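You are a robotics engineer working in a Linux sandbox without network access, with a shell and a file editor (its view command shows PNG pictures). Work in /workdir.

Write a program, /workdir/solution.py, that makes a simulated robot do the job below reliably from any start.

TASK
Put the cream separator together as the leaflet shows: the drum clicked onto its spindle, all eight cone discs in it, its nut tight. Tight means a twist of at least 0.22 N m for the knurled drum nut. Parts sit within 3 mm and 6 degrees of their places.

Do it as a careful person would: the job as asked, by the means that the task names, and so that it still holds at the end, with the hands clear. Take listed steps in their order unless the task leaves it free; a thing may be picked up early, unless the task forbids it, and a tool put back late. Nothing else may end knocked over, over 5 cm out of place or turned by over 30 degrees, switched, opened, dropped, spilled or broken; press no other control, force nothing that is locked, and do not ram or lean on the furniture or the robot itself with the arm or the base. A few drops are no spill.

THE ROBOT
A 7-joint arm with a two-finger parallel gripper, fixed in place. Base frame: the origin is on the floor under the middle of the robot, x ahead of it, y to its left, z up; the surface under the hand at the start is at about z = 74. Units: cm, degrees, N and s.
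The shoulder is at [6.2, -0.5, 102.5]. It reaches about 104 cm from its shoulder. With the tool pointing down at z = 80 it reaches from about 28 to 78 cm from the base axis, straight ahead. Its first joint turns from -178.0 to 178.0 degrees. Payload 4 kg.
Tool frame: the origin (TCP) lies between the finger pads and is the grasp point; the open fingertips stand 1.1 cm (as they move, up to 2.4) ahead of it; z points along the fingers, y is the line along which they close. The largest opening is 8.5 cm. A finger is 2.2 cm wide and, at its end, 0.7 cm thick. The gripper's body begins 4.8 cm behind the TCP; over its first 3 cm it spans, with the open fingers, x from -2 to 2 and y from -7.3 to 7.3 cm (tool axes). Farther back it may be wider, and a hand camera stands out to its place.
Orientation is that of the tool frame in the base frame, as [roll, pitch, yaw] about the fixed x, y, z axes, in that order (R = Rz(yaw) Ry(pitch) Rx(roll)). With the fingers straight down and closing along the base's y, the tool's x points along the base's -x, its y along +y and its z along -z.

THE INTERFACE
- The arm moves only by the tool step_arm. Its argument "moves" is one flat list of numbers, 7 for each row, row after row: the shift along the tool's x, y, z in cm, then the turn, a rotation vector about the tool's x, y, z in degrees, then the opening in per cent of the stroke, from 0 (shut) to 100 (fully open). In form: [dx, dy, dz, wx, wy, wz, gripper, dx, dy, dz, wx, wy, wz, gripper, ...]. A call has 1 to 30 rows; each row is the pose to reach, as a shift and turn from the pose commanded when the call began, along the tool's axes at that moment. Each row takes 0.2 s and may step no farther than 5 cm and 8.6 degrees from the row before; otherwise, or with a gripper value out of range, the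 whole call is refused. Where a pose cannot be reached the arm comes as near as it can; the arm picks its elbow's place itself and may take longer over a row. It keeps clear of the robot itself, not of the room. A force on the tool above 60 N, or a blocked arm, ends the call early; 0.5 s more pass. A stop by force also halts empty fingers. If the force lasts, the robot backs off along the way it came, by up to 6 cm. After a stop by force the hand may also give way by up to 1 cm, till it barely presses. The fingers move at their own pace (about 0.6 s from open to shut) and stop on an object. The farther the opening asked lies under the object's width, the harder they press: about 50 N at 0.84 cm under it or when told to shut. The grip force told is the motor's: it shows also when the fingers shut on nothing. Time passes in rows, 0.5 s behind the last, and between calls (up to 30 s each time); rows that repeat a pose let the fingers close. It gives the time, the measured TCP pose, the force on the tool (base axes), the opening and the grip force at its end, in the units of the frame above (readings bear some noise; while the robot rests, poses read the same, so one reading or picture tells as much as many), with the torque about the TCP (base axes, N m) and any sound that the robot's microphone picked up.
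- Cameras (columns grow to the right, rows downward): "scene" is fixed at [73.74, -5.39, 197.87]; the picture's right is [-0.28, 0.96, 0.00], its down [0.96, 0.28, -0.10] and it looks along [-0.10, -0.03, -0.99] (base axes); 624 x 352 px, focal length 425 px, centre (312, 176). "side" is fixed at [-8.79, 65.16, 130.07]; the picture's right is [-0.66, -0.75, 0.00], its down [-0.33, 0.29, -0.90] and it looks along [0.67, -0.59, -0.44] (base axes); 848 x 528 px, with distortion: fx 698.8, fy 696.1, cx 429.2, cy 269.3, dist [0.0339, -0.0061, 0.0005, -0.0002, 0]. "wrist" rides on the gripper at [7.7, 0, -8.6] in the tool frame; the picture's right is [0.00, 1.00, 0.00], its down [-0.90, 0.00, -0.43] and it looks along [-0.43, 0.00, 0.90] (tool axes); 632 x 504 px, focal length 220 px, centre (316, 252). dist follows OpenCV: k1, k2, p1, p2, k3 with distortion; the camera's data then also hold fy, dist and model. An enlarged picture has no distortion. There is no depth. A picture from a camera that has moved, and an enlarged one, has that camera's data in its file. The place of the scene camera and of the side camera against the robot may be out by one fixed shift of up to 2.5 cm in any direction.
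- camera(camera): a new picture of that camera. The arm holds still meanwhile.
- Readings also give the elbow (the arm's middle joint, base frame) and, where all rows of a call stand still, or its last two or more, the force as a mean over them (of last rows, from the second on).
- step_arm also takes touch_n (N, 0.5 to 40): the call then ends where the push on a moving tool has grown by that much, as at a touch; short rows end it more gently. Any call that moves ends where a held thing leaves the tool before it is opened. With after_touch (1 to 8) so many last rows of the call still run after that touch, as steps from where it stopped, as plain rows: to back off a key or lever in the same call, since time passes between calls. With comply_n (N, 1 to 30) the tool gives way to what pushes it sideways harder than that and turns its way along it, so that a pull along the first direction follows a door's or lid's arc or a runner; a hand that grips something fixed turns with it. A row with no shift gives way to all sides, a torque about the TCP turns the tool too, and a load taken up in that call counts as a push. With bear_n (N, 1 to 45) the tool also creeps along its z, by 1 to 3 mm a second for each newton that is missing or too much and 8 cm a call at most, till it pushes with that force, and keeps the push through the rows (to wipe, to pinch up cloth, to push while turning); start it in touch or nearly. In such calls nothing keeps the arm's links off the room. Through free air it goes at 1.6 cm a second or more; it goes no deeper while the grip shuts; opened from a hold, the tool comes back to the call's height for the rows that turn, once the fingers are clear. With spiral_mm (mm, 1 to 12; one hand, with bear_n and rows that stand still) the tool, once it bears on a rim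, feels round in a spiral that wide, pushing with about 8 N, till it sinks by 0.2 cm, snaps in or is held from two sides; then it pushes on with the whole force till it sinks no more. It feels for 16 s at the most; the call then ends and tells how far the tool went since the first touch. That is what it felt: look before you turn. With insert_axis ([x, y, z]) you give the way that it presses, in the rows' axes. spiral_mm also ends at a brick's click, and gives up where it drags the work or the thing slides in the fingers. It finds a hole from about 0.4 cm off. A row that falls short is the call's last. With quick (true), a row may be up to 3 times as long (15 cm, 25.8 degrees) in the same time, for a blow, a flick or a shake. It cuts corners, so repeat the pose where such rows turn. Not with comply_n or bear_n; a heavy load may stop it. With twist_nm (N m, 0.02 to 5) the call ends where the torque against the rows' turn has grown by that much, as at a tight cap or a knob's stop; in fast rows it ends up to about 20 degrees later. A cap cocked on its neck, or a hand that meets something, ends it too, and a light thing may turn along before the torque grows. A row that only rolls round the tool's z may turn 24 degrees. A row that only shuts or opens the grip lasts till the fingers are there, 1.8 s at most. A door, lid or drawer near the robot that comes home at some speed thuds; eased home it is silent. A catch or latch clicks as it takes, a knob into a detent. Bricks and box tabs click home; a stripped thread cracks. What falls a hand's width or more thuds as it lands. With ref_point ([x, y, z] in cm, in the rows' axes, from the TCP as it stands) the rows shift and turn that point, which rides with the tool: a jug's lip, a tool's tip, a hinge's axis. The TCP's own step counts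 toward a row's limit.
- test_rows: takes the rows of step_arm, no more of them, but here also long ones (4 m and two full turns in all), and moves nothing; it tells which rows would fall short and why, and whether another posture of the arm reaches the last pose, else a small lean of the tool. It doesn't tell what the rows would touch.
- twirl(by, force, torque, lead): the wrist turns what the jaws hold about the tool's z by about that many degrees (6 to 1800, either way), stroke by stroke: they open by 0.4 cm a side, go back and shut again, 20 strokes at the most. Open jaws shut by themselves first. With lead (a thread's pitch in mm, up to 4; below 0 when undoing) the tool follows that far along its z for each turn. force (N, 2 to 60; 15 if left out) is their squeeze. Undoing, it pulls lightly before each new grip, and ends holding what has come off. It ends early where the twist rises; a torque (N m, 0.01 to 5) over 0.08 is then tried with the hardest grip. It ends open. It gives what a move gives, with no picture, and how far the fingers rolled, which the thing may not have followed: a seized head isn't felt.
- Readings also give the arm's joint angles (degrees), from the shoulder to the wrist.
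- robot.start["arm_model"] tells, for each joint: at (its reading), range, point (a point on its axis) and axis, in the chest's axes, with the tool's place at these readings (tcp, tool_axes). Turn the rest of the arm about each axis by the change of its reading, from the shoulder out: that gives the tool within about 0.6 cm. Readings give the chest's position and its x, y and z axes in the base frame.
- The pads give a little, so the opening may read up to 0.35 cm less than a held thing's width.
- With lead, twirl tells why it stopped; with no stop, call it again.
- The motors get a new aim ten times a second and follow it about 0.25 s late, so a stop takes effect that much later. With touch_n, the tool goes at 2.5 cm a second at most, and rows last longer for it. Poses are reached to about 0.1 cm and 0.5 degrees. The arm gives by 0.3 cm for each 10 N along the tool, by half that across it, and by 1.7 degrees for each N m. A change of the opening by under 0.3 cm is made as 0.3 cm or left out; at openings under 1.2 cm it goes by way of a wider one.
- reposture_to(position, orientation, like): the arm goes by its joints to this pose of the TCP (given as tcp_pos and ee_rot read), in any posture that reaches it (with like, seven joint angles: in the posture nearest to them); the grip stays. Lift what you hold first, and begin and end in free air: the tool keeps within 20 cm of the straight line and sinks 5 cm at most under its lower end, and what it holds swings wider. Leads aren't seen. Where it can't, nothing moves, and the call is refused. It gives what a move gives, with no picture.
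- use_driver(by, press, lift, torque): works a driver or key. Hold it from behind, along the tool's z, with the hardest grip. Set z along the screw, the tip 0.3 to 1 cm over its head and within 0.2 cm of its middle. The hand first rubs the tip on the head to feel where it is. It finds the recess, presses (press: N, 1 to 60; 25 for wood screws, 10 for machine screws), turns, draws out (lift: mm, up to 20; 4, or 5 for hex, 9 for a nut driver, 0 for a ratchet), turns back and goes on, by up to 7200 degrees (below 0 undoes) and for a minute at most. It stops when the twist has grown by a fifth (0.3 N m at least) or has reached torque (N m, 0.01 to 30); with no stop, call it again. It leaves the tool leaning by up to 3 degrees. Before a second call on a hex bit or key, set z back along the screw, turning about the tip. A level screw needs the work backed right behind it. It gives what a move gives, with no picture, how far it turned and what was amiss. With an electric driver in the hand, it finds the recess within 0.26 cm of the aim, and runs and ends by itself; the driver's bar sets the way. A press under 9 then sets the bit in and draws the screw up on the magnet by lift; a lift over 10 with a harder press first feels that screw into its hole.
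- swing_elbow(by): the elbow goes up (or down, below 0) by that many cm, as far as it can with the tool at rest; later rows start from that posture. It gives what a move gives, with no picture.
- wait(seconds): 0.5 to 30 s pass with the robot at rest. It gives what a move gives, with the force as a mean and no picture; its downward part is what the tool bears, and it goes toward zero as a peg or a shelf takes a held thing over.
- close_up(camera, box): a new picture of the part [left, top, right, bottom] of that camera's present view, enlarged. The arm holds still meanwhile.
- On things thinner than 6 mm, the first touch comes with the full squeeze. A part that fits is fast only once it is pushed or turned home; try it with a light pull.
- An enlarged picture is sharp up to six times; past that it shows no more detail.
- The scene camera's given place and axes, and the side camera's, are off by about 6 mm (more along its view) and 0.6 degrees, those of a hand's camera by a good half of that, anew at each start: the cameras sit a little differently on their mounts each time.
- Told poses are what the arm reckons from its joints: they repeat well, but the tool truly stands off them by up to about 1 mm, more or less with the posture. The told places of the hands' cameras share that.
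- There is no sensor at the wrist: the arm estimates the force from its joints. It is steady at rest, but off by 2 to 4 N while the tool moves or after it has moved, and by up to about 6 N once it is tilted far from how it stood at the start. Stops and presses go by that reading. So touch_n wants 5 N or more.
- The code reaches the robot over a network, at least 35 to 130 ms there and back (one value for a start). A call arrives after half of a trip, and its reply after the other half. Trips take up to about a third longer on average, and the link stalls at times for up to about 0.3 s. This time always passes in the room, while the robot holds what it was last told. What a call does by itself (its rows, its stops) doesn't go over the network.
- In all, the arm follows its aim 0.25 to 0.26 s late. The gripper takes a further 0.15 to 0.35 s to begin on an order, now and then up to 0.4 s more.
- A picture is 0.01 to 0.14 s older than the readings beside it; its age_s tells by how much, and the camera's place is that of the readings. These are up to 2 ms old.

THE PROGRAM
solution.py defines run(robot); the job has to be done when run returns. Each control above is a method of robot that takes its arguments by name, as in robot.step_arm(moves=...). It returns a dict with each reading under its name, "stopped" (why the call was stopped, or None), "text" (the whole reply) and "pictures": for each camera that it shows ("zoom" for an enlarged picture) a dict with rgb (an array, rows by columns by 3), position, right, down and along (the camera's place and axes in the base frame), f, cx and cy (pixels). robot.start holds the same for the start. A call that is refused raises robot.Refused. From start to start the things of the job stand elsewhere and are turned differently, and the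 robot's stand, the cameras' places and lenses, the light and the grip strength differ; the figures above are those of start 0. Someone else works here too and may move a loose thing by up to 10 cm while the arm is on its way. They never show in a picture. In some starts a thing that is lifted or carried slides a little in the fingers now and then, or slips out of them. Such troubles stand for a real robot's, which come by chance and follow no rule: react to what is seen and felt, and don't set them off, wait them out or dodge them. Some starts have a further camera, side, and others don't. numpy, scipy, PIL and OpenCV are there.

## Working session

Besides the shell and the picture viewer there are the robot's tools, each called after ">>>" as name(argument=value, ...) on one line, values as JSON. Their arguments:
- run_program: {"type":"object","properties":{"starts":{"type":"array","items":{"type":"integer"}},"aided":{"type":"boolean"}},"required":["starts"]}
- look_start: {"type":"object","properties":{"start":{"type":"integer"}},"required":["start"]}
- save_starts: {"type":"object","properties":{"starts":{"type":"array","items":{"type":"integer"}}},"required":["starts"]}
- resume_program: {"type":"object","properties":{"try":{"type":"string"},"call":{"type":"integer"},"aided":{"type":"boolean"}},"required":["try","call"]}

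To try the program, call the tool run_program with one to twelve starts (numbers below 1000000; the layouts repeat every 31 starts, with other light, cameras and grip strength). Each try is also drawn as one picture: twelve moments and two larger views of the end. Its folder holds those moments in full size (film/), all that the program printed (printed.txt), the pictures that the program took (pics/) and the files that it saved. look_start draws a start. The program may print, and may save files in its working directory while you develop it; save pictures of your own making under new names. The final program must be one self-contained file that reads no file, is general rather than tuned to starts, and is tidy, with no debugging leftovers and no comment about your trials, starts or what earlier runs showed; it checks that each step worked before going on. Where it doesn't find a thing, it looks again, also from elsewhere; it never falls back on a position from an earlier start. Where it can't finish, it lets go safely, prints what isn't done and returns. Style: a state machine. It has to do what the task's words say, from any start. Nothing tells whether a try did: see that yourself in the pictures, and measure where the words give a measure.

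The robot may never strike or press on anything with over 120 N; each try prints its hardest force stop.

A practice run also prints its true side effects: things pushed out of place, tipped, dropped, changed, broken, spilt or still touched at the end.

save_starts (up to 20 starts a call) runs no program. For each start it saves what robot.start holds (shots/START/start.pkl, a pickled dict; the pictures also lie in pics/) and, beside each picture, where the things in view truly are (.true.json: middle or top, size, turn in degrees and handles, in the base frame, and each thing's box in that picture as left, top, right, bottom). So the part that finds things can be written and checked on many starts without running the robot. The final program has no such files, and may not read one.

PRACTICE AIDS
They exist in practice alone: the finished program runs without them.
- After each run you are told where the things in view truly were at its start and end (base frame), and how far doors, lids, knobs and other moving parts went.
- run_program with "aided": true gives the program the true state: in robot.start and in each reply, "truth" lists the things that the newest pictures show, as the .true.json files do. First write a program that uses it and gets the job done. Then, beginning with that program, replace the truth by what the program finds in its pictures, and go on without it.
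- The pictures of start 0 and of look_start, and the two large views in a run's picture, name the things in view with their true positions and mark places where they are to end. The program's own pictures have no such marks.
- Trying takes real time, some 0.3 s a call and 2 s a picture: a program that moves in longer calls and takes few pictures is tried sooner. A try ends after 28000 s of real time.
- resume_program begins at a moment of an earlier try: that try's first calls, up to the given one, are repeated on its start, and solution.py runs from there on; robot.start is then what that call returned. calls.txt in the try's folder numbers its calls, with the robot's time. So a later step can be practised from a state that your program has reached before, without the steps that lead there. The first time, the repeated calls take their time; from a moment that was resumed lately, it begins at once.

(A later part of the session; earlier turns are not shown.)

```bash
cd /workdir && cat src/p1_shapes.py
```

```text
"""Assembles the cream separator as its leaflet shows.

Every part is a body of revolution. The hand camera finds the parts by their round edges, measures
how each one sits in the fingers and checks where it ends up. Units: cm, degrees, N.
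"""
import itertools
from contextlib import suppress
from dataclasses import dataclass, field, replace
from enum import Enum, auto
from functools import cached_property, lru_cache

import cv2
import numpy as np
from numpy.lib.stride_tricks import sliding_window_view
from scipy import ndimage
from scipy.spatial.transform import Rotation

TABLE = 74.0
FULL_OPENING = 8.52
UP = np.array([0.0, 0.0, 1.0])
DOWN = np.diag([-1.0, 1.0, -1.0])


class Setback(Exception):
    """A step did not work; it may be tried again."""


# ---------------------------------------------------------------- geometry

def about_z(angle):
    c, s = np.cos(np.radians(angle)), np.sin(np.radians(angle))
    return np.array([[c, -s, 0], [s, c, 0], [0, 0, 1.0]])


def about_y(angle):
    c, s = np.cos(np.radians(angle)), np.sin(np.radians(angle))
    return np.array([[c, 0, s], [0, 1.0, 0], [-s, 0, c]])


def turn(vector):
    return Rotation.from_rotvec(vector, degrees=True).as_matrix()


def turn_vector(matrix):
    return Rotation.from_matrix(matrix).as_rotvec(degrees=True)


def unit(vector):
    return vector / np.maximum(np.linalg.norm(vector, axis=-1, keepdims=True), 1e-9)


def wrap(angle):
    return (angle + 180.0) % 360.0 - 180.0


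def bearing(vector):
    return np.degrees(np.arctan2(vector[1], vector[0]))


def angle_between(a, b):
    return np.degrees(np.arccos(np.clip(a @ b, -1, 1)))


def swing(a, b):
    """The shortest turn that takes direction a to direction b."""
    return turn(unit(np.cross(a, b)) * angle_between(a, b))


def circle(radius, height, angles):
    angles = np.radians(angles)
    return np.stack([radius * np.cos(angles), radius * np.sin(angles), np.full(len(angles), height)], 1)


@dataclass(frozen=True, eq=False)
class Pose:
    R: np.ndarray
    p: np.ndarray

    def __mul__(self, other):
        return Pose(self.R @ other.R, self.R @ other.p + self.p)

    @property
    def axis(self):
        return self.R[:, 2]

    @property
    def tilt(self):
        return angle_between(self.axis, UP)

    def inverse(self):
        return Pose(self.R.T, -self.R.T @ self.p)

    def to_world(self, points):
        return np.asarray(points) @ self.R.T + self.p

    def to_local(self, points):
        return (np.asarray(points) - self.p) @ self.R

    def shifted(self, shift):
        return Pose(self.R, self.p + shift)

    def raised(self, height):
        return self.shifted(height * UP)

    def spun(self, angle):
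        return Pose(self.R @ about_z(angle), self.p)

    def about(self, point):
        """The same turn, made about a point."""
        return self.shifted(point - self.R @ point)

    def gap(self, other):
        """Distance and angle to another pose."""
        return np.linalg.norm(other.p - self.p), np.linalg.norm(turn_vector(self.R.T @ other.R))

    def toward(self, other, share):
        return Pose(self.R @ turn(share * turn_vector(self.R.T @ other.R)), self.p + share * (other.p - self.p))


def upright(x, y, z, yaw=0.0):
    return Pose(about_z(yaw), np.array([x, y, z], float))


# ---------------------------------------------------------------- the parts

@dataclass(eq=False)
class Block:
    """A box that stands on the level of its pose."""
    pose: Pose
    size: tuple

    def corners(self):
        return self.pose.to_world(np.array(list(itertools.product((-0.5, 0.5), (-0.5, 0.5), (0, 1)))) * self.size)

    @property
    def top(self):
        return self.corners()[:, 2].max()

    def long_edges(self):
        """Points on the two upper edges that run along its x."""
        return self.pose.to_world(np.array(list(itertools.product(np.arange(-0.48, 0.5, 0.25 / self.size[0]), (-0.5, 0.5), [1]))) * self.size)

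    def distance(self, points):
        beyond = np.abs(self.pose.to_local(points) - self.size[2] / 2 * UP) - np.array(self.size) / 2
        return np.linalg.norm(np.maximum(beyond, 0), axis=-1) + np.minimum(beyond.max(-1), 0)


@dataclass(frozen=True)
class Grip:
    """Where the pads take a part: across it, or by its wall at a radius."""
    height: float           # of the place of contact over the part's foot
    width: float
    bite: float             # how far the fingertips reach past that place
    squeeze: float = 1.0    # how far under the width the jaws are driven
    radius: float = 0.0
    gap: float = 0.6        # between the part and each open finger
    corner: float = 0.0     # how far that place lies off the middle of a leaning pad, toward its lower corner
    leans: tuple = (0, 8, 16, 24, 32, 40)
    cost: float = 0.0       # more for a grip that is only a makeshift

    @property
    def open(self):
        return min(self.width + 2 * self.gap, FULL_OPENING)


@dataclass(eq=False)
class Nose:
    """What tells a part's heading: points that show a colour, and points beside them that do not."""
    colour: str
    on: np.ndarray
    beside: np.ndarray


@dataclass(eq=False)
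class Shape:
    """A body of revolution, in (radius, height) pairs from the middle of its foot."""
    name: str
    outline: list                                  # its section
    marks: list = field(default_factory=list)      # the round edges that show best from above
    rims: list = field(default_factory=list)       # further round edges
    flanks: list = field(default_factory=list)     # straight sides, whose silhouettes show
    colour: str = 'steel'
    unlike: str = ''                               # the colour of a part that it may be taken for
    patch: tuple = (0.0, 0.0)                      # a circle that shows the colour
    grips: list = field(default_factory=list)
    blocks: list = field(default_factory=list)     # what sticks out of it
    nose: Nose = None

    CELL = 0.04
    BORDER = 3.0

    def __post_init__(self):
        section = np.array(self.outline, float)
        self.radius, self.height = section.max(0)
        cells = np.zeros((int((self.height + 2 * self.BORDER) / self.CELL),
                          int((self.radius + self.BORDER) / self.CELL)), np.uint8)
        cv2.fillPoly(cells, [np.round((section + [0, self.BORDER]) / self.CELL).astype(np.int32)], 1)
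        self.field = self.CELL * (ndimage.distance_transform_edt(cells == 0) - ndimage.distance_transform_edt(cells))
        self.skin = np.concatenate([circle(r, z, np.arange(0, 360, 30 if r > 2 else 90)) for r, z in self.hull()]
                                   + [block.corners() for block in self.blocks])
        rows, cols = np.nonzero(cells)
        self.weight_height = np.average(rows, weights=cols) * self.CELL - self.BORDER
        self.foot = max(r for r, z in self.outline if z == 0)
        self.toppling = np.degrees(np.arctan2(self.foot, self.weight_height))
        self.reversible = np.allclose(sorted(self.outline), sorted((r, self.height - z) for r, z in self.outline))
        self.lying = self.tilt_on_its_side()

    @staticmethod
    def hull_sides(points):
        corners = cv2.convexHull(np.float32(points))[:, 0]
        return zip(corners, np.roll(corners, -1, 0))

    def hull(self):
        """Points round the section, 2 cm apart at most."""
        return [a + (b - a) * share for a, b in self.hull_sides(self.outline)
                for share in np.arange(0, 1, 1 / np.ceil(np.linalg.norm(b - a) / 2))]

    def tilt_on_its_side(self):
        """The tilt at which it lies most firmly on its side, or None."""
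        margin, tilt = max(
            (min((weight - a) @ unit(b - a), (weight - b) @ unit(a - b)), 90 - np.degrees(np.arctan((b - a)[0] / (b - a)[1])))
            for a, b in self.hull_sides(self.outline + [(0, 0), (0, self.height)])
            for weight in [np.array([0, self.weight_height])] if a[1] != b[1] and min(a[0], b[0]) > 0)
        return tilt if margin > 0.3 else None

    def rests(self):
        """The poses in which it can rest on a level at z = 0: upright, on its side and upside down."""
        tilts = [0] + [self.lying] * (self.lying is not None) + [180] * (not self.reversible)
        turns = [about_y(tilt) @ about_z(180) for tilt in tilts]
        return [Pose(R, -(self.skin @ R[2]).min() * UP) for R in turns]

    def attitudes(self, step):
        """Turns that point its axis in all directions, about so many degrees apart."""
        tilts = np.linspace(0, 180, 2 * int(90 / step) + 1)
        return [about_z(yaw) @ about_y(tilt) for tilt in tilts[tilts < (91 if self.reversible else 181)]
                for yaw in np.linspace(0, 360, int(360 * np.sin(np.radians(tilt)) / step) + 1, endpoint=False)]

    @cached_property
    def traced(self):
        """The same shape, with all its corners and sides as edges."""
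        sides = [sorted(side, key=lambda end: end[1]) for side in zip(self.outline, self.outline[1:])]
        return replace(self, marks=[corner for corner in self.outline if corner[0]], rims=[],
                       flanks=[(a, b) for a, b in sides if b[1] - a[1] > 0.5])

    def surface(self, spacing):
        """Points all over it, about so far apart."""
        section = [a + (b - a) * share for a, b in zip(np.array(self.outline), np.roll(self.outline, -1, 0))
                   for share in np.arange(0, 1, 1 / np.ceil(np.linalg.norm(b - a) / spacing))]
        return np.concatenate([circle(r, z, np.linspace(0, 360, int(6.3 * r / spacing) + 4)) for r, z in section])

    def distance(self, points):
        """Signed distance of points, given in the part's frame, from its surface."""
        rows = (points[..., 2] + self.BORDER) / self.CELL
        cols = np.hypot(points[..., 0], points[..., 1]) / self.CELL
        near_rows = np.clip(rows, 0, self.field.shape[0] - 1)
        near_cols = np.minimum(cols, self.field.shape[1] - 1)
        beyond = self.CELL * np.hypot(rows - near_rows, cols - near_cols)
        distance = self.field[np.rint(near_rows).astype(int), np.rint(near_cols).astype(int)] + 0.9 * beyond
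        return np.min([distance] + [block.distance(points) for block in self.blocks], axis=0)


def leans(least, most):
    return tuple(range(least, most + 1, 8))


def seat_lip(top):
    """The stepped rim of a stacking part, from its outer wall over to its inner wall."""
    return [(6.05, top - 0.9), (6.72, top - 0.9), (6.72, top), (6.42, top), (6.26, top - 0.28),
            (6.26, top - 0.8), (5.7, top - 0.8)]


def channel(colour, floor):
    """A spout's channel, as an obstacle and as a sign of its heading."""
    def strips(*sides):
        return np.array([(x, y, floor + 0.6) for x in np.arange(7.5, 10.3, 0.4) for y in sides])
    return dict(blocks=[Block(upright(8.3, 0, floor), (4.6, 2.0, 1.2))],
                nose=Nose(colour, strips(-0.9, -0.6, -0.2, 0.2, 0.6, 0.9), strips(-2, -1.6, -1.3, 1.3, 1.6, 2)))


def cone_disc(top):
    return [(0.86, top), (1.24, top), (1.38, top - 0.14), (1.38, 1.72), (2.72, 0.35), (2.72, 0), (2.3, 0), (0.86, 1.5)]


def rim_grips(cost):
    """Grips across a disc's rim for a tool that leans far; the shallow ones reach it where it has lodged."""
    return [Grip(0.17, 5.44, 0.5, squeeze=0.9, leans=leans(52, 180), cost=cost),
            Grip(0.17, 5.44, 0.1, squeeze=0.9, leans=leans(20, 180), cost=cost + 4),
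            Grip(0.17, 5.4, -0.25, squeeze=0.9, leans=leans(20, 124), cost=cost + 6),
            Grip(0.17, 5.06, -1.0, squeeze=0.9, leans=leans(76, 108), cost=cost + 9)]


HOUSING = Shape(
    'housing',
    [(0, 0), (7.55, 0), (7.55, 1), (6.8, 6), (6.8, 10.32), (6.42, 10.32), (6.26, 10.05), (6.26, 9.5), (5.6, 9.5),
     (5.6, 6), (1.1, 6), (1.1, 6.28), (0.5, 6.28), (0.5, 7.72), (0.36, 7.86), (0, 7.86)],
    marks=[(6.8, 10.32), (5.6, 9.5), (1.1, 6.28)], rims=[(0.36, 7.86)], colour='ivory', patch=(5.9, 9.5),
    blocks=[Block(upright(0, 0, 0, 90), (18.8, 2.3, 0.6))],
    nose=Nose('red', *(np.concatenate([circle(6.85, z, angles) for z in (6.9, 7.3, 7.7, 8.1)])
                       for angles in (np.arange(-37, 38, 2), np.r_[-57:-38:2, 39:58:2]))))
DRUM = Shape(
    'drum base',
    [(0, 1.9), (0.5, 1.9), (0.5, 0.08), (1.38, 0.08), (1.38, 1.8), (3.18, 1.8), (3.18, 0), (3.55, 0), (3.55, 2.4),
     (2.8, 2.4), (2.8, 2.8), (2.3, 2.8), (1.16, 4.5), (0.78, 4.5), (0.78, 11.7), (0.58, 11.7), (0.58, 12.48),
     (0.48, 12.6), (0, 12.6)],
    marks=[(3.57, 2.33), (2.83, 2.73), (2.31, 2.74), (1.18, 4.49)],
    rims=[(3.58, 0.13), (3.2, 0.13), (1.38, 0.13), (0.77, 11.74), (0.49, 12.64)],
    flanks=[((3.56, 0), (3.57, 2.4)), ((2.27, 2.8), (1.17, 4.54)), ((0.79, 4.5), (0.79, 11.7))], patch=(3.2, 2.4),
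    grips=[Grip(8.5, 1.56, 1.5, leans=leans(0, 16)), Grip(7.2, 1.56, 1.0, leans=leans(26, 106)),
           Grip(6.2, 1.56, 0.8, gap=0.5, leans=leans(50, 106), cost=1)])
RING = Shape(
    'rubber ring', [(2.98, 0), (3.55, 0), (3.55, 0.5), (2.98, 0.5)],
    marks=[(3.55, 0.5), (2.98, 0.5)], rims=[(3.55, 0), (2.98, 0)], colour='red', patch=(3.27, 0.5),
    grips=[Grip(0.25, 0.75, 0.4, radius=3.24, gap=0.35, corner=0.5, leans=(36, 40, 44)),
           Grip(0.32, 0.7, 0.2, radius=3.26, gap=0.35, leans=leans(0, 24), cost=2),
           Grip(0.32, 0.7, 0.15, radius=3.26, gap=0.35, corner=0.75, leans=leans(16, 48), cost=3)])
DISC = Shape(
    'cone disc', cone_disc(2.2),
    marks=[(0.86, 2.2), (1.23, 2.18), (2.7, 0.35)], rims=[(2.7, 0)], flanks=[((2.7, 0.35), (1.38, 1.72))],
    unlike='red', patch=(1.9, 1.2),
    grips=[Grip(0.17, 5.44, 0.55, squeeze=0.9), Grip(1.9, 2.76, 0.2, squeeze=0.7, leans=leans(0, 16), cost=2),
           Grip(1.95, 2.76, 0.2, squeeze=0.7, corner=0.7, leans=leans(24, 48), cost=5), *rim_grips(cost=1)])
NECKED = Shape(
    'necked disc', cone_disc(3.7),
    marks=[(0.86, 3.7), (1.26, 3.68), (2.72, 0.33)], rims=[(2.72, 0)],
    flanks=[((2.72, 0.35), (1.38, 1.72)), ((1.38, 1.72), (1.38, 3.56))], colour='red', patch=(2.1, 1.0),
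    grips=[Grip(2.8, 2.76, 0.8, squeeze=0.5), Grip(3.0, 2.76, 0.4, squeeze=0.5, leans=leans(48, 112), cost=1),
           *rim_grips(cost=2)])
HOOD = Shape(
    'drum hood', [(3.1, 0), (3.4, 0), (3.4, 5.3), (1.8, 7.48), (1.8, 8.8), (1.48, 8.8), (1.48, 7.2), (3.1, 5.1)],
    marks=[(1.8, 8.8), (1.48, 8.8), (3.4, 5.3)], rims=[(1.8, 7.48), (3.4, 0)],
    flanks=[((3.4, 0), (3.4, 5.3)), ((3.4, 5.3), (1.8, 7.48))], patch=(1.64, 8.8),
    grips=[Grip(8.2, 3.6, 0.55), Grip(4.0, 6.8, 0.9, leans=leans(36, 180), cost=1)])
NUT = Shape(
    'drum nut', [(0.75, 0), (1.9, 0), (1.9, 1.28), (0.64, 1.28), (0.64, 0.11)],
    marks=[(1.9, 1.28), (0.64, 1.28)], rims=[(1.9, 0), (0.75, 0)], colour='brass', patch=(1.3, 1.28),
    grips=[Grip(0.75, 3.8, 0.5), Grip(0.53, 3.8, 0.5, leans=(180,)), Grip(0.64, 3.8, 0.4, leans=leans(26, 154), cost=1),
           Grip(0.7, 3.8, 0.4, corner=0.55, leans=leans(34, 58), cost=1),
           Grip(0.58, 3.8, 0.4, corner=-0.55, leans=leans(122, 146), cost=1)])
MILK = Shape(
    'milk spout', [(5.7, 0), (6.05, 0)] + seat_lip(8.4) + [(5.7, 5.5), (2.28, 7.4), (2.28, 7.1), (5.7, 5.2)],
    marks=[(6.72, 8.4), (5.7, 7.6), (2.28, 7.4)], rims=[(6.05, 0), (5.7, 0)], flanks=[((6.05, 0), (6.05, 7.5))],
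    colour='blue', patch=(3.6, 6.7), **channel('blue', 5.3),
    grips=[Grip(7.6, 1.02, 0.9, radius=6.21, leans=leans(0, 64)),
           Grip(1.0, 0.55, 1.2, radius=5.85, leans=leans(116, 180), cost=2)])
CREAM = Shape(
    'cream spout', [(2.28, 0), (6.05, 0)] + seat_lip(3.6) + [(5.7, 0.3), (2.28, 0.3)],
    marks=[(6.72, 3.6), (5.7, 2.8), (2.28, 0.28)], rims=[(6.05, 0)], colour='yellow', patch=(3.6, 0.3),
    grips=[Grip(2.8, 1.02, 1.3, radius=6.21, leans=leans(0, 56))], **channel('yellow', 0.9))
CHAMBER = Shape(
    'float chamber',
    [(0, 0), (6.05, 0)] + seat_lip(3.8) + [(5.7, 0.3), (2.94, 0.3), (2.94, 1), (2.66, 1), (2.66, 0.3), (0, 0.3)],
    marks=[(6.72, 3.8), (6.08, 3.02), (2.94, 1)], rims=[(2.66, 1), (6.05, 0)], colour='white', patch=(4.0, 0.3),
    grips=[Grip(3.0, 1.02, 1.3, radius=6.21, leans=leans(0, 56))])
FLOAT = Shape(
    'float', [(0, 0), (2.2, 0), (2.4, 0.2), (2.4, 2), (2.2, 2.2), (0, 2.2)],
    marks=[(2.4, 2.0)], rims=[(2.2, 2.2), (2.4, 0.2)], flanks=[((2.4, 0.2), (2.4, 2))],
    colour='orange', patch=(1.2, 2.2),
    grips=[Grip(1.5, 4.8, 0.5, squeeze=0.4), Grip(1.3, 4.8, 0.4, squeeze=0.4, leans=leans(26, 90), cost=1)])
TANK = Shape(
    'milk tank',
    [(0, 0), (6.05, 0), (6.05, 1), (8.22, 4), (8.22, 8.5), (7.92, 8.5), (7.92, 4.09), (5.82, 1.17), (5.8, 0.3),
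     (1.03, 0.3), (1.03, 1.95), (0.79, 2.04), (0.6, 1.7), (0.6, 0.3), (0, 0.3)],
    marks=[(8.22, 8.48), (7.92, 8.47), (1.03, 1.92)], rims=[(7.92, 4.09), (5.82, 1.17), (0.79, 2.04)],
    colour='white', patch=(3.0, 0.3), grips=[Grip(7.2, 0.5, 1.8, radius=8.05, gap=0.8, leans=leans(0, 64))])
PLUG = Shape(
    'plug', [(0, 0), (0.45, 0), (0.58, 0.12), (0.58, 7), (1.1, 7), (1.1, 9.01), (0.9, 9.2), (0, 9.2)],
    marks=[(1.1, 9.01)], rims=[(0.9, 9.2), (1.1, 7), (0.58, 0.12)], flanks=[((1.1, 7), (1.1, 9.01)), ((0.58, 0), (0.58, 7))],
    colour='green', patch=(0.45, 9.2),
    grips=[Grip(8.1, 2.2, 1.1), Grip(8.0, 2.2, 0.25, gap=0.45, leans=leans(28, 116), cost=2),
           *(Grip(height, 1.16, 0.3, gap=0.35, leans=leans(68, 116), cost=3) for height in (5.6, 4.2, 2.8))])

# The heights over the table at which the parts stand on the board.
BOARD_TOP = 0.8
BOARD_MARGIN = 3.85     # round the middles of the outer racks
ON_BOARD = {RING: 1.8, DISC: 2.0, NECKED: 2.0, PLUG: BOARD_TOP}
PEG = Shape('peg', [(0, 0), (1.23, 0), (1.23, 3.65), (0.78, 3.65), (0.78, 4.3), (0, 4.3)])
PLUG_HOLDER = Shape('plug holder', [(0, 0), (1.2, 0), (1.2, 3), (0, 3)])
RAIL, RAIL_OFFSET = (7.7, 0.5, 1.8), 1.75
TABLE_WIDTH = 130.0
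IVORY = np.array([1.04, 1.0, 0.96])     # the housing's colour, without its brightness
LEAFLET_WIDTH, LEAFLET_LENGTH, LEAFLET_LEAN = 42.4, 30.6, 30.0


@dataclass(eq=False)
class Body:
    """A part in a place. A spout's channel and the housing's label lie along its x."""
    shape: Shape
    pose: Pose

    @property
    def middle(self):
        return self.pose.to_world([0, 0, self.shape.height / 2])

    @property
    def top(self):
        return self.pose.to_world(self.shape.skin)[:, 2].max()

    def distance(self, points):
        return self.shape.distance(self.pose.to_local(points))


# ---------------------------------------------------------------- the hand

def fingertip(opening):
    """How far the fingertips stand ahead of the TCP."""
    return np.sqrt(5.75 ** 2 - (3.7 - (FULL_OPENING - opening) / 2) ** 2) - 3.3


@lru_cache(maxsize=64)
def hand_balls(opening):
    """The fingers and the rest of the hand, as two arrays of balls (x, y, z, radius) in the tool frame."""
    tip, half = fingertip(opening), opening / 2
    crank = np.radians(40.06 - 6.9) - np.arcsin((half - 0.56) / 5.75)
    crank_end = np.array([3.06 + 3.17 * np.cos(crank), -8.35 + 3.17 * np.sin(crank)])
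    knuckle, heel = np.array([half + 2.3, tip - 5.0]), np.array([half + 0.76, tip - 4.45])
    fingers, rest = [], []
    for side in (-1, 1):
        for x, back in itertools.product((-0.75, 0, 0.75), (0.35, 1.0, 1.7, 2.4, 3.1)):
            fingers.append((x, side * (half + 0.35), tip - back, 0.35))
            fingers.append((x, side * (half + 0.3 + 0.2 * back), tip - back, 0.35))
        for a, b, wide, radius in ((crank_end, knuckle, 0.6, 0.75), (knuckle, heel, 0.6, 0.75),
                                   (heel, np.array([1.32, -7.75]), 1.35, 0.55)):
            for x, (y, z) in itertools.product((-wide, wide), np.linspace(a, b, 5)):
                rest.append((x, side * y, z, radius))
    rest += [(0, y, -6.4, 1.6) for y in (-1.5, 0, 1.5)]
    rest += [(*point, 1.3) for point in circle(2.6, -9.1, np.arange(0, 360, 45))]
    rest += [(0, 0, z, 4.2) for z in np.arange(-12.5, -29, -3)] + [(0, y, -31, 4.6) for y in (-2, 2)]
    rest += [(-4.4, y, z, 1.4) for y in (-0.7, 0.7) for z in (-9.5, -11, -12.5)]
    rest += [(8.5, 0, -9.9, 2.1), (5.6, 0, -11.6, 0.9)] + [(6.4, y, -16, 2.0) for y in (-3, 0, 3)]
    return np.array(fingers), np.array(rest)
```

```bash
cd /workdir && cat src/p2_vision.py
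```

```text
# ---------------------------------------------------------------- pictures

def told_camera(data):
    left, _, right = np.linalg.svd(np.array([data['right'], data['down'], data['along']], float).T)
    return Pose(left @ right, np.array(data['position'], float))


def tool_pose(reply):
    return Pose(Rotation.from_euler('xyz', reply['ee_rot'], degrees=True).as_matrix(), np.array(reply['tcp_pos'], float))


class Mount:
    """Where the hand camera sits on the tool: as told, and how far it truly stands off that."""

    def __init__(self, reading, picture):
        self.told = tool_pose(reading).inverse() * told_camera(picture)
        self.error = Pose(np.eye(3), np.zeros(3))
        self.gains = np.ones(3, np.float32)     # what takes the cast out of its colours

    @property
    def pose(self):
        return self.told * self.error


class Picture:
    """A picture of the hand camera."""

    def __init__(self, data, mount, opening):
        self.mount = mount
        self.hand = told_camera(data) * mount.told.inverse()
        self.rgb = np.asarray(data['rgb'])[..., :3]
        self.smooth = cv2.GaussianBlur(self.rgb.astype(np.float32), (0, 0), 1.0)
        self.f = data['f']
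        self.centre = np.array([data['cx'], data['cy']]) - 0.5
        self.size = np.array(self.rgb.shape[1::-1])
        self.free = self.free_of_hand(opening)

    @property
    def camera(self):
        return self.hand * self.mount.pose

    def pixels(self, seen):
        return self.centre + self.f * seen[..., :2] / np.maximum(seen[..., 2:], 0.1)

    def project(self, points):
        return self.pixels(self.camera.to_local(points))

    def scale(self, point):
        """Pixels for each cm at a point."""
        return self.f / max(self.camera.to_local(point)[2], 5.0)

    def free_of_hand(self, opening):
        """The mask of the pixels that the fingers leave free."""
        free = np.ones(self.rgb.shape[:2], np.uint8)
        balls = np.concatenate(hand_balls(opening))
        balls = np.concatenate([balls[balls[:, 2] > -8], [(0, y, -6.5, 1.5) for y in np.arange(-6, 6.1)]])
        seen = self.mount.pose.to_local(balls[:, :3])
        for pixel, depth, radius in zip(self.pixels(seen), seen[:, 2], balls[:, 3]):
            if depth > 1:
                cv2.circle(free, tuple(int(v) for v in pixel), int(self.f * (radius + 0.22) / depth) + 1, 0, -1)
        free[:3], free[-3:], free[:, :3], free[:, -3:] = 0, 0, 0, 0
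        return free

    def shows(self, pixels):
        return self.lookup(self.free, pixels) > 0

    def lookup(self, image, pixels):
        at = np.clip(np.rint(pixels), 0, self.size - 1).astype(int)
        return image[at[..., 1], at[..., 0]]

    def sample(self, pixels):
        """Colours at a two-dimensional array of pixel positions."""
        pixels = pixels.astype(np.float32)
        return cv2.remap(self.smooth, pixels[..., 0], pixels[..., 1], cv2.INTER_LINEAR, borderMode=cv2.BORDER_REPLICATE)

    def colours(self, pixels):
        return self.sample(pixels) * self.mount.gains

    def unhidden(self, points, bodies):
        """Which of the points are in view, with the bodies in the way."""
        return self.shows(self.project(points)) & in_sight(points, self.camera.p, bodies)


def in_sight(points, eye, bodies):
    """Which of the points none of the bodies hides from an eye."""
    seen = np.ones(len(points), bool)
    rays = points[:, None] + unit(eye - points)[:, None] * (0.2 * 1.09 ** np.arange(52))[:, None]
    for body in bodies:
        if np.linalg.norm(rays[::4, ::4] - body.middle, axis=2).min() < body.shape.radius + body.shape.height:
            seen &= body.distance(rays).min(1) > -0.07
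    return seen


def edge_field(image, floor):
    """Edge strength (0 to 1) and direction, as the cosine and sine of twice its angle."""
    gx, gy = (cv2.Sobel(image, cv2.CV_32F, *order, scale=0.125) for order in ((1, 0), (0, 1)))
    xx, yy, xy = (gx * gx).sum(2), (gy * gy).sum(2), (gx * gy).sum(2)
    total = xx + yy + floor ** 2
    return (xx - yy) / total, 2 * xy / total


def model_edges(body, eye, spacing=0.25):
    """Points on a body's round edges and silhouettes as seen from the point eye, and their directions."""
    shape, points, directions = body.shape, [], []
    for radius, height in shape.marks + shape.rims:
        count = int(np.clip(2 * np.pi * radius / spacing, 5 / spacing, 80))
        angles = np.arange(count) * 360 / count
        points.append(circle(radius, height, angles))
        directions.append(circle(1, 0, angles + 90))
    local = body.pose.to_local(eye)
    for (r0, z0), (r1, z1) in shape.flanks:
        cosine = (r0 + (r1 - r0) * (local[2] - z0) / (z1 - z0)) / max(np.hypot(*local[:2]), 1e-6)
        if abs(cosine) < 0.95:
            sides = bearing(local) + np.degrees(np.arccos(cosine)) * np.array([-1, 1])
            for a, b in zip(circle(r0, z0, sides), circle(r1, z1, sides)):
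                shares = np.linspace(0.1, 0.9, max(2, round((z1 - z0) / spacing)))
                points.append(a + shares[:, None] * (b - a))
                directions.append(np.tile(unit(b - a), (len(shares), 1)))
    return body.pose.to_world(np.concatenate(points)), np.concatenate(directions) @ body.pose.R.T


def edge_normals(picture, points, directions):
    along = unit(picture.project(points + 0.01 * directions) - picture.project(points))
    return along[..., ::-1] * [1, -1]


def visible_edges(picture, body, others=(), spacing=0.25):
    """The model's edge points that are in view, with their normals in the picture."""
    points, directions = model_edges(body, picture.camera.p, spacing)
    seen = picture.unhidden(points, [body, *others])
    return points[seen], edge_normals(picture, points, directions)[seen]


def in_view(picture, body, others):
    """The share of a body's main edges that the picture should show."""
    points = body.pose.to_world(np.concatenate([circle(*mark, np.arange(0, 360, 20)) for mark in body.shape.marks]))
    return picture.unhidden(points, others).mean()


def find_edges(picture, points, normals, reach):
    """The offset in pixels of the likeliest edge along each normal, and its weight (0 to 1)."""
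    steps = np.arange(-np.ceil(reach) - 2, np.ceil(reach) + 2.1, 0.5)
    lines = picture.project(points)[:, None] + steps[:, None] * normals[:, None]
    aside = 1.5 * (normals[:, ::-1] * [1, -1])[:, None]
    colours = (picture.sample(lines - aside) + picture.sample(lines) + picture.sample(lines + aside)) / 3
    slope = np.linalg.norm(colours[:, 2:] - colours[:, :-2], axis=2)
    before, here, after = slope[:, :-2], slope[:, 1:-1], slope[:, 2:]
    peak = (here >= before) & (here > after) & (here > 1.5)
    strength = here / (here + 6)
    best = np.argmax(peak * strength * np.exp(-(steps[2:-2] / (reach + 1)) ** 2), axis=1)
    at = np.arange(len(points)), best
    fine = 0.25 * (before[at] - after[at]) / np.minimum(before[at] - 2 * here[at] + after[at], -1e-6)
    return steps[2:-2][best] + np.clip(fine, -0.25, 0.25), peak[at] * strength[at]


@dataclass
class Fit:
    body: Body
    support: float      # the share of the model's edges that the pictures bear out
    count: int          # how many edge points were in view
    quality: float      # how sharply and how closely they do so, less where there are few


def fit(body, pictures, slack, others=(), reach=0.4, free_mount=False):
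    """Moves a body until its edges lie on those of the pictures.

    slack tells how far it may be off: along its x, y and z, and about its x and y.
    With free_mount the camera's place on the tool is corrected as well.
    """
    first, mount = body.pose, pictures[0].mount
    pivot = Pose(np.eye(3), np.array([0, 0, np.mean([z for _, z in body.shape.marks])]))
    first_error = mount.error
    spread = np.array([*slack, *([0.5] * 3 + [0.6] * 3 if free_mount else [])], float)

    def poses(state):
        pose = first * pivot * Pose(turn([*state[3:5], 0]), state[:3]) * pivot.inverse()
        return pose, first_error * Pose(turn(state[8:]), state[5:8]) if free_mount else first_error

    state = np.zeros(len(spread))
    for width in np.geomspace(reach, 0.05, 6):
        pose, mount.error = poses(state)
        body = Body(body.shape, pose)
        found = []
        for picture in pictures:
            points, normals = visible_edges(picture, body, others)
            if len(points) >= 8:
                scale = picture.scale(body.middle)
                offsets, weights = find_edges(picture, points, normals, max(2.0, width * scale))
                targets = picture.project(points) + offsets[:, None] * normals
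                found.append((picture, pose.to_local(points), normals, targets, weights, max(scale, 15.0)))
        if not found:
            return Fit(body, 0.0, 0, 0.0)

        def misses(trial):
            trial_pose, error = poses(trial)
            return np.concatenate([
                ((picture.pixels((picture.hand * mount.told * error).to_local(trial_pose.to_world(local))) - targets)
                 * normals).sum(1) / scale for picture, local, normals, targets, _, scale in found])

        weights = np.concatenate([entry[4] for entry in found])
        for _ in range(3):
            miss = misses(state)
            slopes = np.stack([(misses(state + step) - miss) / 1e-3 for step in 1e-3 * np.eye(len(state))], 1)
            trust = weights / (1 + (miss / (0.5 * width)) ** 2) / (0.1 + width) ** 2
            state -= np.linalg.solve(slopes.T @ (trust[:, None] * slopes) + np.diag(spread ** -2),
                                     slopes.T @ (trust * miss) + state / spread ** 2)
    miss = np.abs(misses(state))
    pose, mount.error = poses(state)
    return Fit(Body(body.shape, pose), np.mean((miss < 0.06) & (weights > 0.25)), len(miss),
               np.sum(weights * np.exp(-(miss / 0.05) ** 2)) / (len(miss) + 10))


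def agreement(picture, points, normals, blur):
    """How well the picture shows edges with these normals at the points, give or take so many cm."""
    cosine, sine = blurred_field(picture, blur * picture.scale(points.reshape(-1, 3).mean(0)))
    pixels, nx, ny = picture.project(points), normals[..., 0], normals[..., 1]
    return picture.lookup(cosine, pixels) * (nx * nx - ny * ny) + picture.lookup(sine, pixels) * 2 * nx * ny


def shift_scores(body, pictures, shifts, others, blur):
    """How well a body's edges show (0 to 1) at each of the shifts."""
    total, count = np.zeros(len(shifts)), 0
    for picture in pictures:
        points, normals = visible_edges(picture, body, others, spacing=0.5)
        if len(points) >= 8:
            total += agreement(picture, points + shifts[:, None], normals, blur).sum(1)
            count += len(points)
    return total / max(count, 1)


def best_shift(body, pictures, shifts, others=(), blur=0.12):
    """A body at the shift at which its edges show best, and its score."""
    scores = shift_scores(body, pictures, shifts, others, blur)
    return Body(body.shape, body.pose.shifted(shifts[np.argmax(scores)])), scores.max()


def likeliest(trials, pictures, others, blur, count):
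    """The best few guesses from pairs of a body and the shifts at which it is tried."""
    guesses = []
    for body, shifts in trials:
        scores = shift_scores(body, pictures, shifts, others, blur)
        for _ in range(3):
            best = np.argmax(scores)
            guesses.append((scores[best], Body(body.shape, body.pose.shifted(shifts[best]))))
            scores[np.linalg.norm(shifts - shifts[best], axis=1) < 3 * blur] = -1
    return distinct(guesses, 3 * blur, count)


def distinct(guesses, apart, count):
    """The best few bodies from pairs of a score and a body, no more than two of them in one place."""
    chosen = []
    for _, guess in sorted(guesses, key=lambda entry: -entry[0]):
        if len(chosen) < count and sum(np.linalg.norm(guess.middle - other.middle) < apart for other in chosen) < 2:
            chosen.append(guess)
    return chosen


class Space:
    """A box of cells round a place, in which a part is tried in every pose in which it would touch something."""

    def __init__(self, shape, point, reach, things):
        self.shape = shape
        self.size = np.hypot(shape.radius, shape.height / 2)
        self.blur = 0.1 + 0.04 * self.size
        self.cell = 1.3 * self.blur
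        self.margin = int(self.size / self.cell) + 2
        column = np.linspace([*point[:2], TABLE], [*point[:2], TABLE + 33], 12)
        things = [thing for thing in things if thing.distance(column).min() < 1.4 * reach + self.size]
        self.bodies = [thing for thing in things if isinstance(thing, Body)]
        low = np.array([*(point[:2] - reach), TABLE])
        high = np.array([*(point[:2] + reach), max([TABLE + BOARD_TOP] + [body.top for body in self.bodies]) + self.size])
        axes = (np.arange(a - self.margin * self.cell, b + self.margin * self.cell, self.cell) for a, b in zip(low, high))
        self.cells = np.stack(np.meshgrid(*axes, indexing='ij'), -1)
        gaps = np.min([self.cells[..., 2] - TABLE] + [thing.distance(self.cells) for thing in things], axis=0)
        self.gaps = sliding_window_view(np.int8(np.clip(10 * gaps / self.cell, -99, 99)), np.array(gaps.shape) - 2 * self.margin)
        self.middle = np.array([*point[:2], max(point[2], TABLE + self.size / 2)])

    def steps(self, points):
        return np.rint((points - self.middle) / self.cell).astype(int)

    def evidence(self, picture):
        """How well each cell shows an edge that may be the part's, for each of eight directions in the picture."""
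        scale = picture.scale(self.middle)
        cosine, sine = blurred_field(picture, self.blur * scale)
        ways = np.float32([(x * cosine + y * sine) / np.maximum(1, np.hypot(cosine, sine))
                           for x, y, _ in circle(1, 0, np.arange(0, 360, 45))])
        brush = cv2.getStructuringElement(cv2.MORPH_ELLIPSE, (2 * int((self.blur + 0.25) * scale) + 1,) * 2)
        known = np.zeros(ways.shape, np.uint8)
        for body in self.bodies:
            points, normals = visible_edges(picture, Body(body.shape.traced, body.pose), self.bodies)
            cols, rows = np.rint(picture.project(points)).astype(int).T
            known[(way_of(normals) + [[-1], [0], [1]]) % 8, rows, cols] = 1
        ways *= 1 - 0.85 * (ways > 0) * np.float32([cv2.dilate(way, brush) for way in known])
        if self.shape.colour != 'steel':
            ways *= 0.2 + 0.8 * cv2.dilate(np.float32(has_colour(picture.smooth * picture.mount.gains, self.shape.colour)), brush)
        pixels = picture.project(self.cells)
        return np.array([picture.lookup(way, pixels).ravel() for way in ways])

    def spread_edges(self, picture, body):
        """A body's edge points and their normals, thinned out where the picture shows them crowded."""
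        points, normals = visible_edges(picture, body, spacing=1.5 * self.cell)
        squares = np.floor(picture.project(points) / (1.7 * self.cell * picture.scale(self.middle))) @ [1, 1000]
        kept = np.unique(squares[::-1], return_index=True)[1]
        return points[::-1][kept], normals[::-1][kept]

    def guesses(self, pictures, count):
        """The poses whose edges the pictures show best."""
        shape, cells = self.shape, self.cells.reshape(-1, 3)
        strides = np.array([np.prod(self.cells.shape[1:3]), self.cells.shape[2], 1])
        evidence, surface, found = [self.evidence(picture) for picture in pictures], shape.surface(2.5 * self.cell), []
        for R in shape.attitudes(np.degrees(2.2 * self.blur / self.size)):
            body = Body(shape, Pose(R, self.middle - shape.height / 2 * R[:, 2]))
            least = self.gaps[tuple(self.steps(body.pose.to_world(surface)).T + self.margin)].min(0)
            places = (np.argwhere((least > -13) & (least < 6)) + self.margin) @ strides
            scores, seen = np.zeros(len(places)), 1
            for picture, volumes in zip(pictures, evidence):
                points, normals = self.spread_edges(picture, body)
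                scores += volumes.take((way_of(normals) * len(cells) + self.steps(points) @ strides)[:, None] + places).sum(0)
                seen += len(points)
            for _ in range(3 * bool(len(places))):
                best = cells[places[np.argmax(scores)]]
                found.append((scores.max() / np.sqrt(seen), Body(shape, body.pose.shifted(best - self.middle))))
                scores[np.linalg.norm(cells[places] - best, axis=1) < self.size / 2] = -1
        return distinct(found, 2.2, count)


def way_of(normals):
    """The number of the nearest of eight directions."""
    return np.rint(np.arctan2(normals[:, 1], normals[:, 0]) * 8 / np.pi).astype(int) % 8


def best_fits(guesses, pictures, slack, others=(), reach=0.3):
    """The fits that start from the guesses, the best first."""
    fits = sorted((fit(guess, pictures, slack, others, reach) for guess in guesses), key=lambda found: -found.quality)
    fits[:2] = [max(found, fit(found.body, pictures, slack, others, 0.2), key=lambda entry: entry.quality) for found in fits[:2]]
    return sorted(fits, key=lambda found: -found.quality)


def line_up(body, pictures):
    """Shifts a body, and the camera across its view, so that several pictures roughly agree on the body's place."""
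    mount, rows, shifts = pictures[0].mount, [], []
    for picture in pictures:
        camera = picture.camera
        sight = body.middle - camera.p
        across = camera.R[:2, :2] - np.outer(sight[:2], camera.R[2, :2]) / sight[2]
        rows.append(np.c_[np.eye(2), -across])
        shifts.append((best_shift(body, [picture], level_shifts(3.0, 0.12))[0].pose.p - body.pose.p)[:2])
    solution = np.linalg.lstsq(np.concatenate(rows), np.concatenate(shifts), rcond=None)[0]
    mount.error = mount.error * upright(*solution[2:], 0)
    return Body(body.shape, body.pose.shifted([*solution[:2], 0]))


def fit_with_mount(body, pictures):
    """The fit of an upright body to several views of it, together with the camera's true place on the tool."""
    mount, trials = pictures[0].mount, []
    for depth in np.arange(-2.0, 2.1, 0.5):
        mount.error = upright(0, 0, depth)
        found = fit(line_up(body, pictures), pictures, (1, 1, 0.1, 0.01, 0.01), free_mount=True)
        trials.append((found, mount.error))
    found, mount.error = max(trials, key=lambda trial: trial[0].quality)
    return fit(found.body, pictures, (1, 1, 0.05, 0.01, 0.01), reach=0.2, free_mount=True)


def blurred_field(picture, width):
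    """The picture's edge field, spread over so many pixels."""
    width = max(1, int(round(width)))
    cache = picture.__dict__.setdefault('fields', {})
    if width not in cache:
        parts = edge_field(picture.smooth, 3.0)
        cache[width] = [cv2.GaussianBlur(part, (0, 0), width) * picture.free * max(1.0, width / 2) for part in parts]
    return cache[width]


def level_shifts(reach, step):
    steps = np.arange(-reach, reach + step / 2, step)
    return np.array([(x, y, 0.0) for x in steps for y in steps if np.hypot(x, y) <= reach + step / 2])
```

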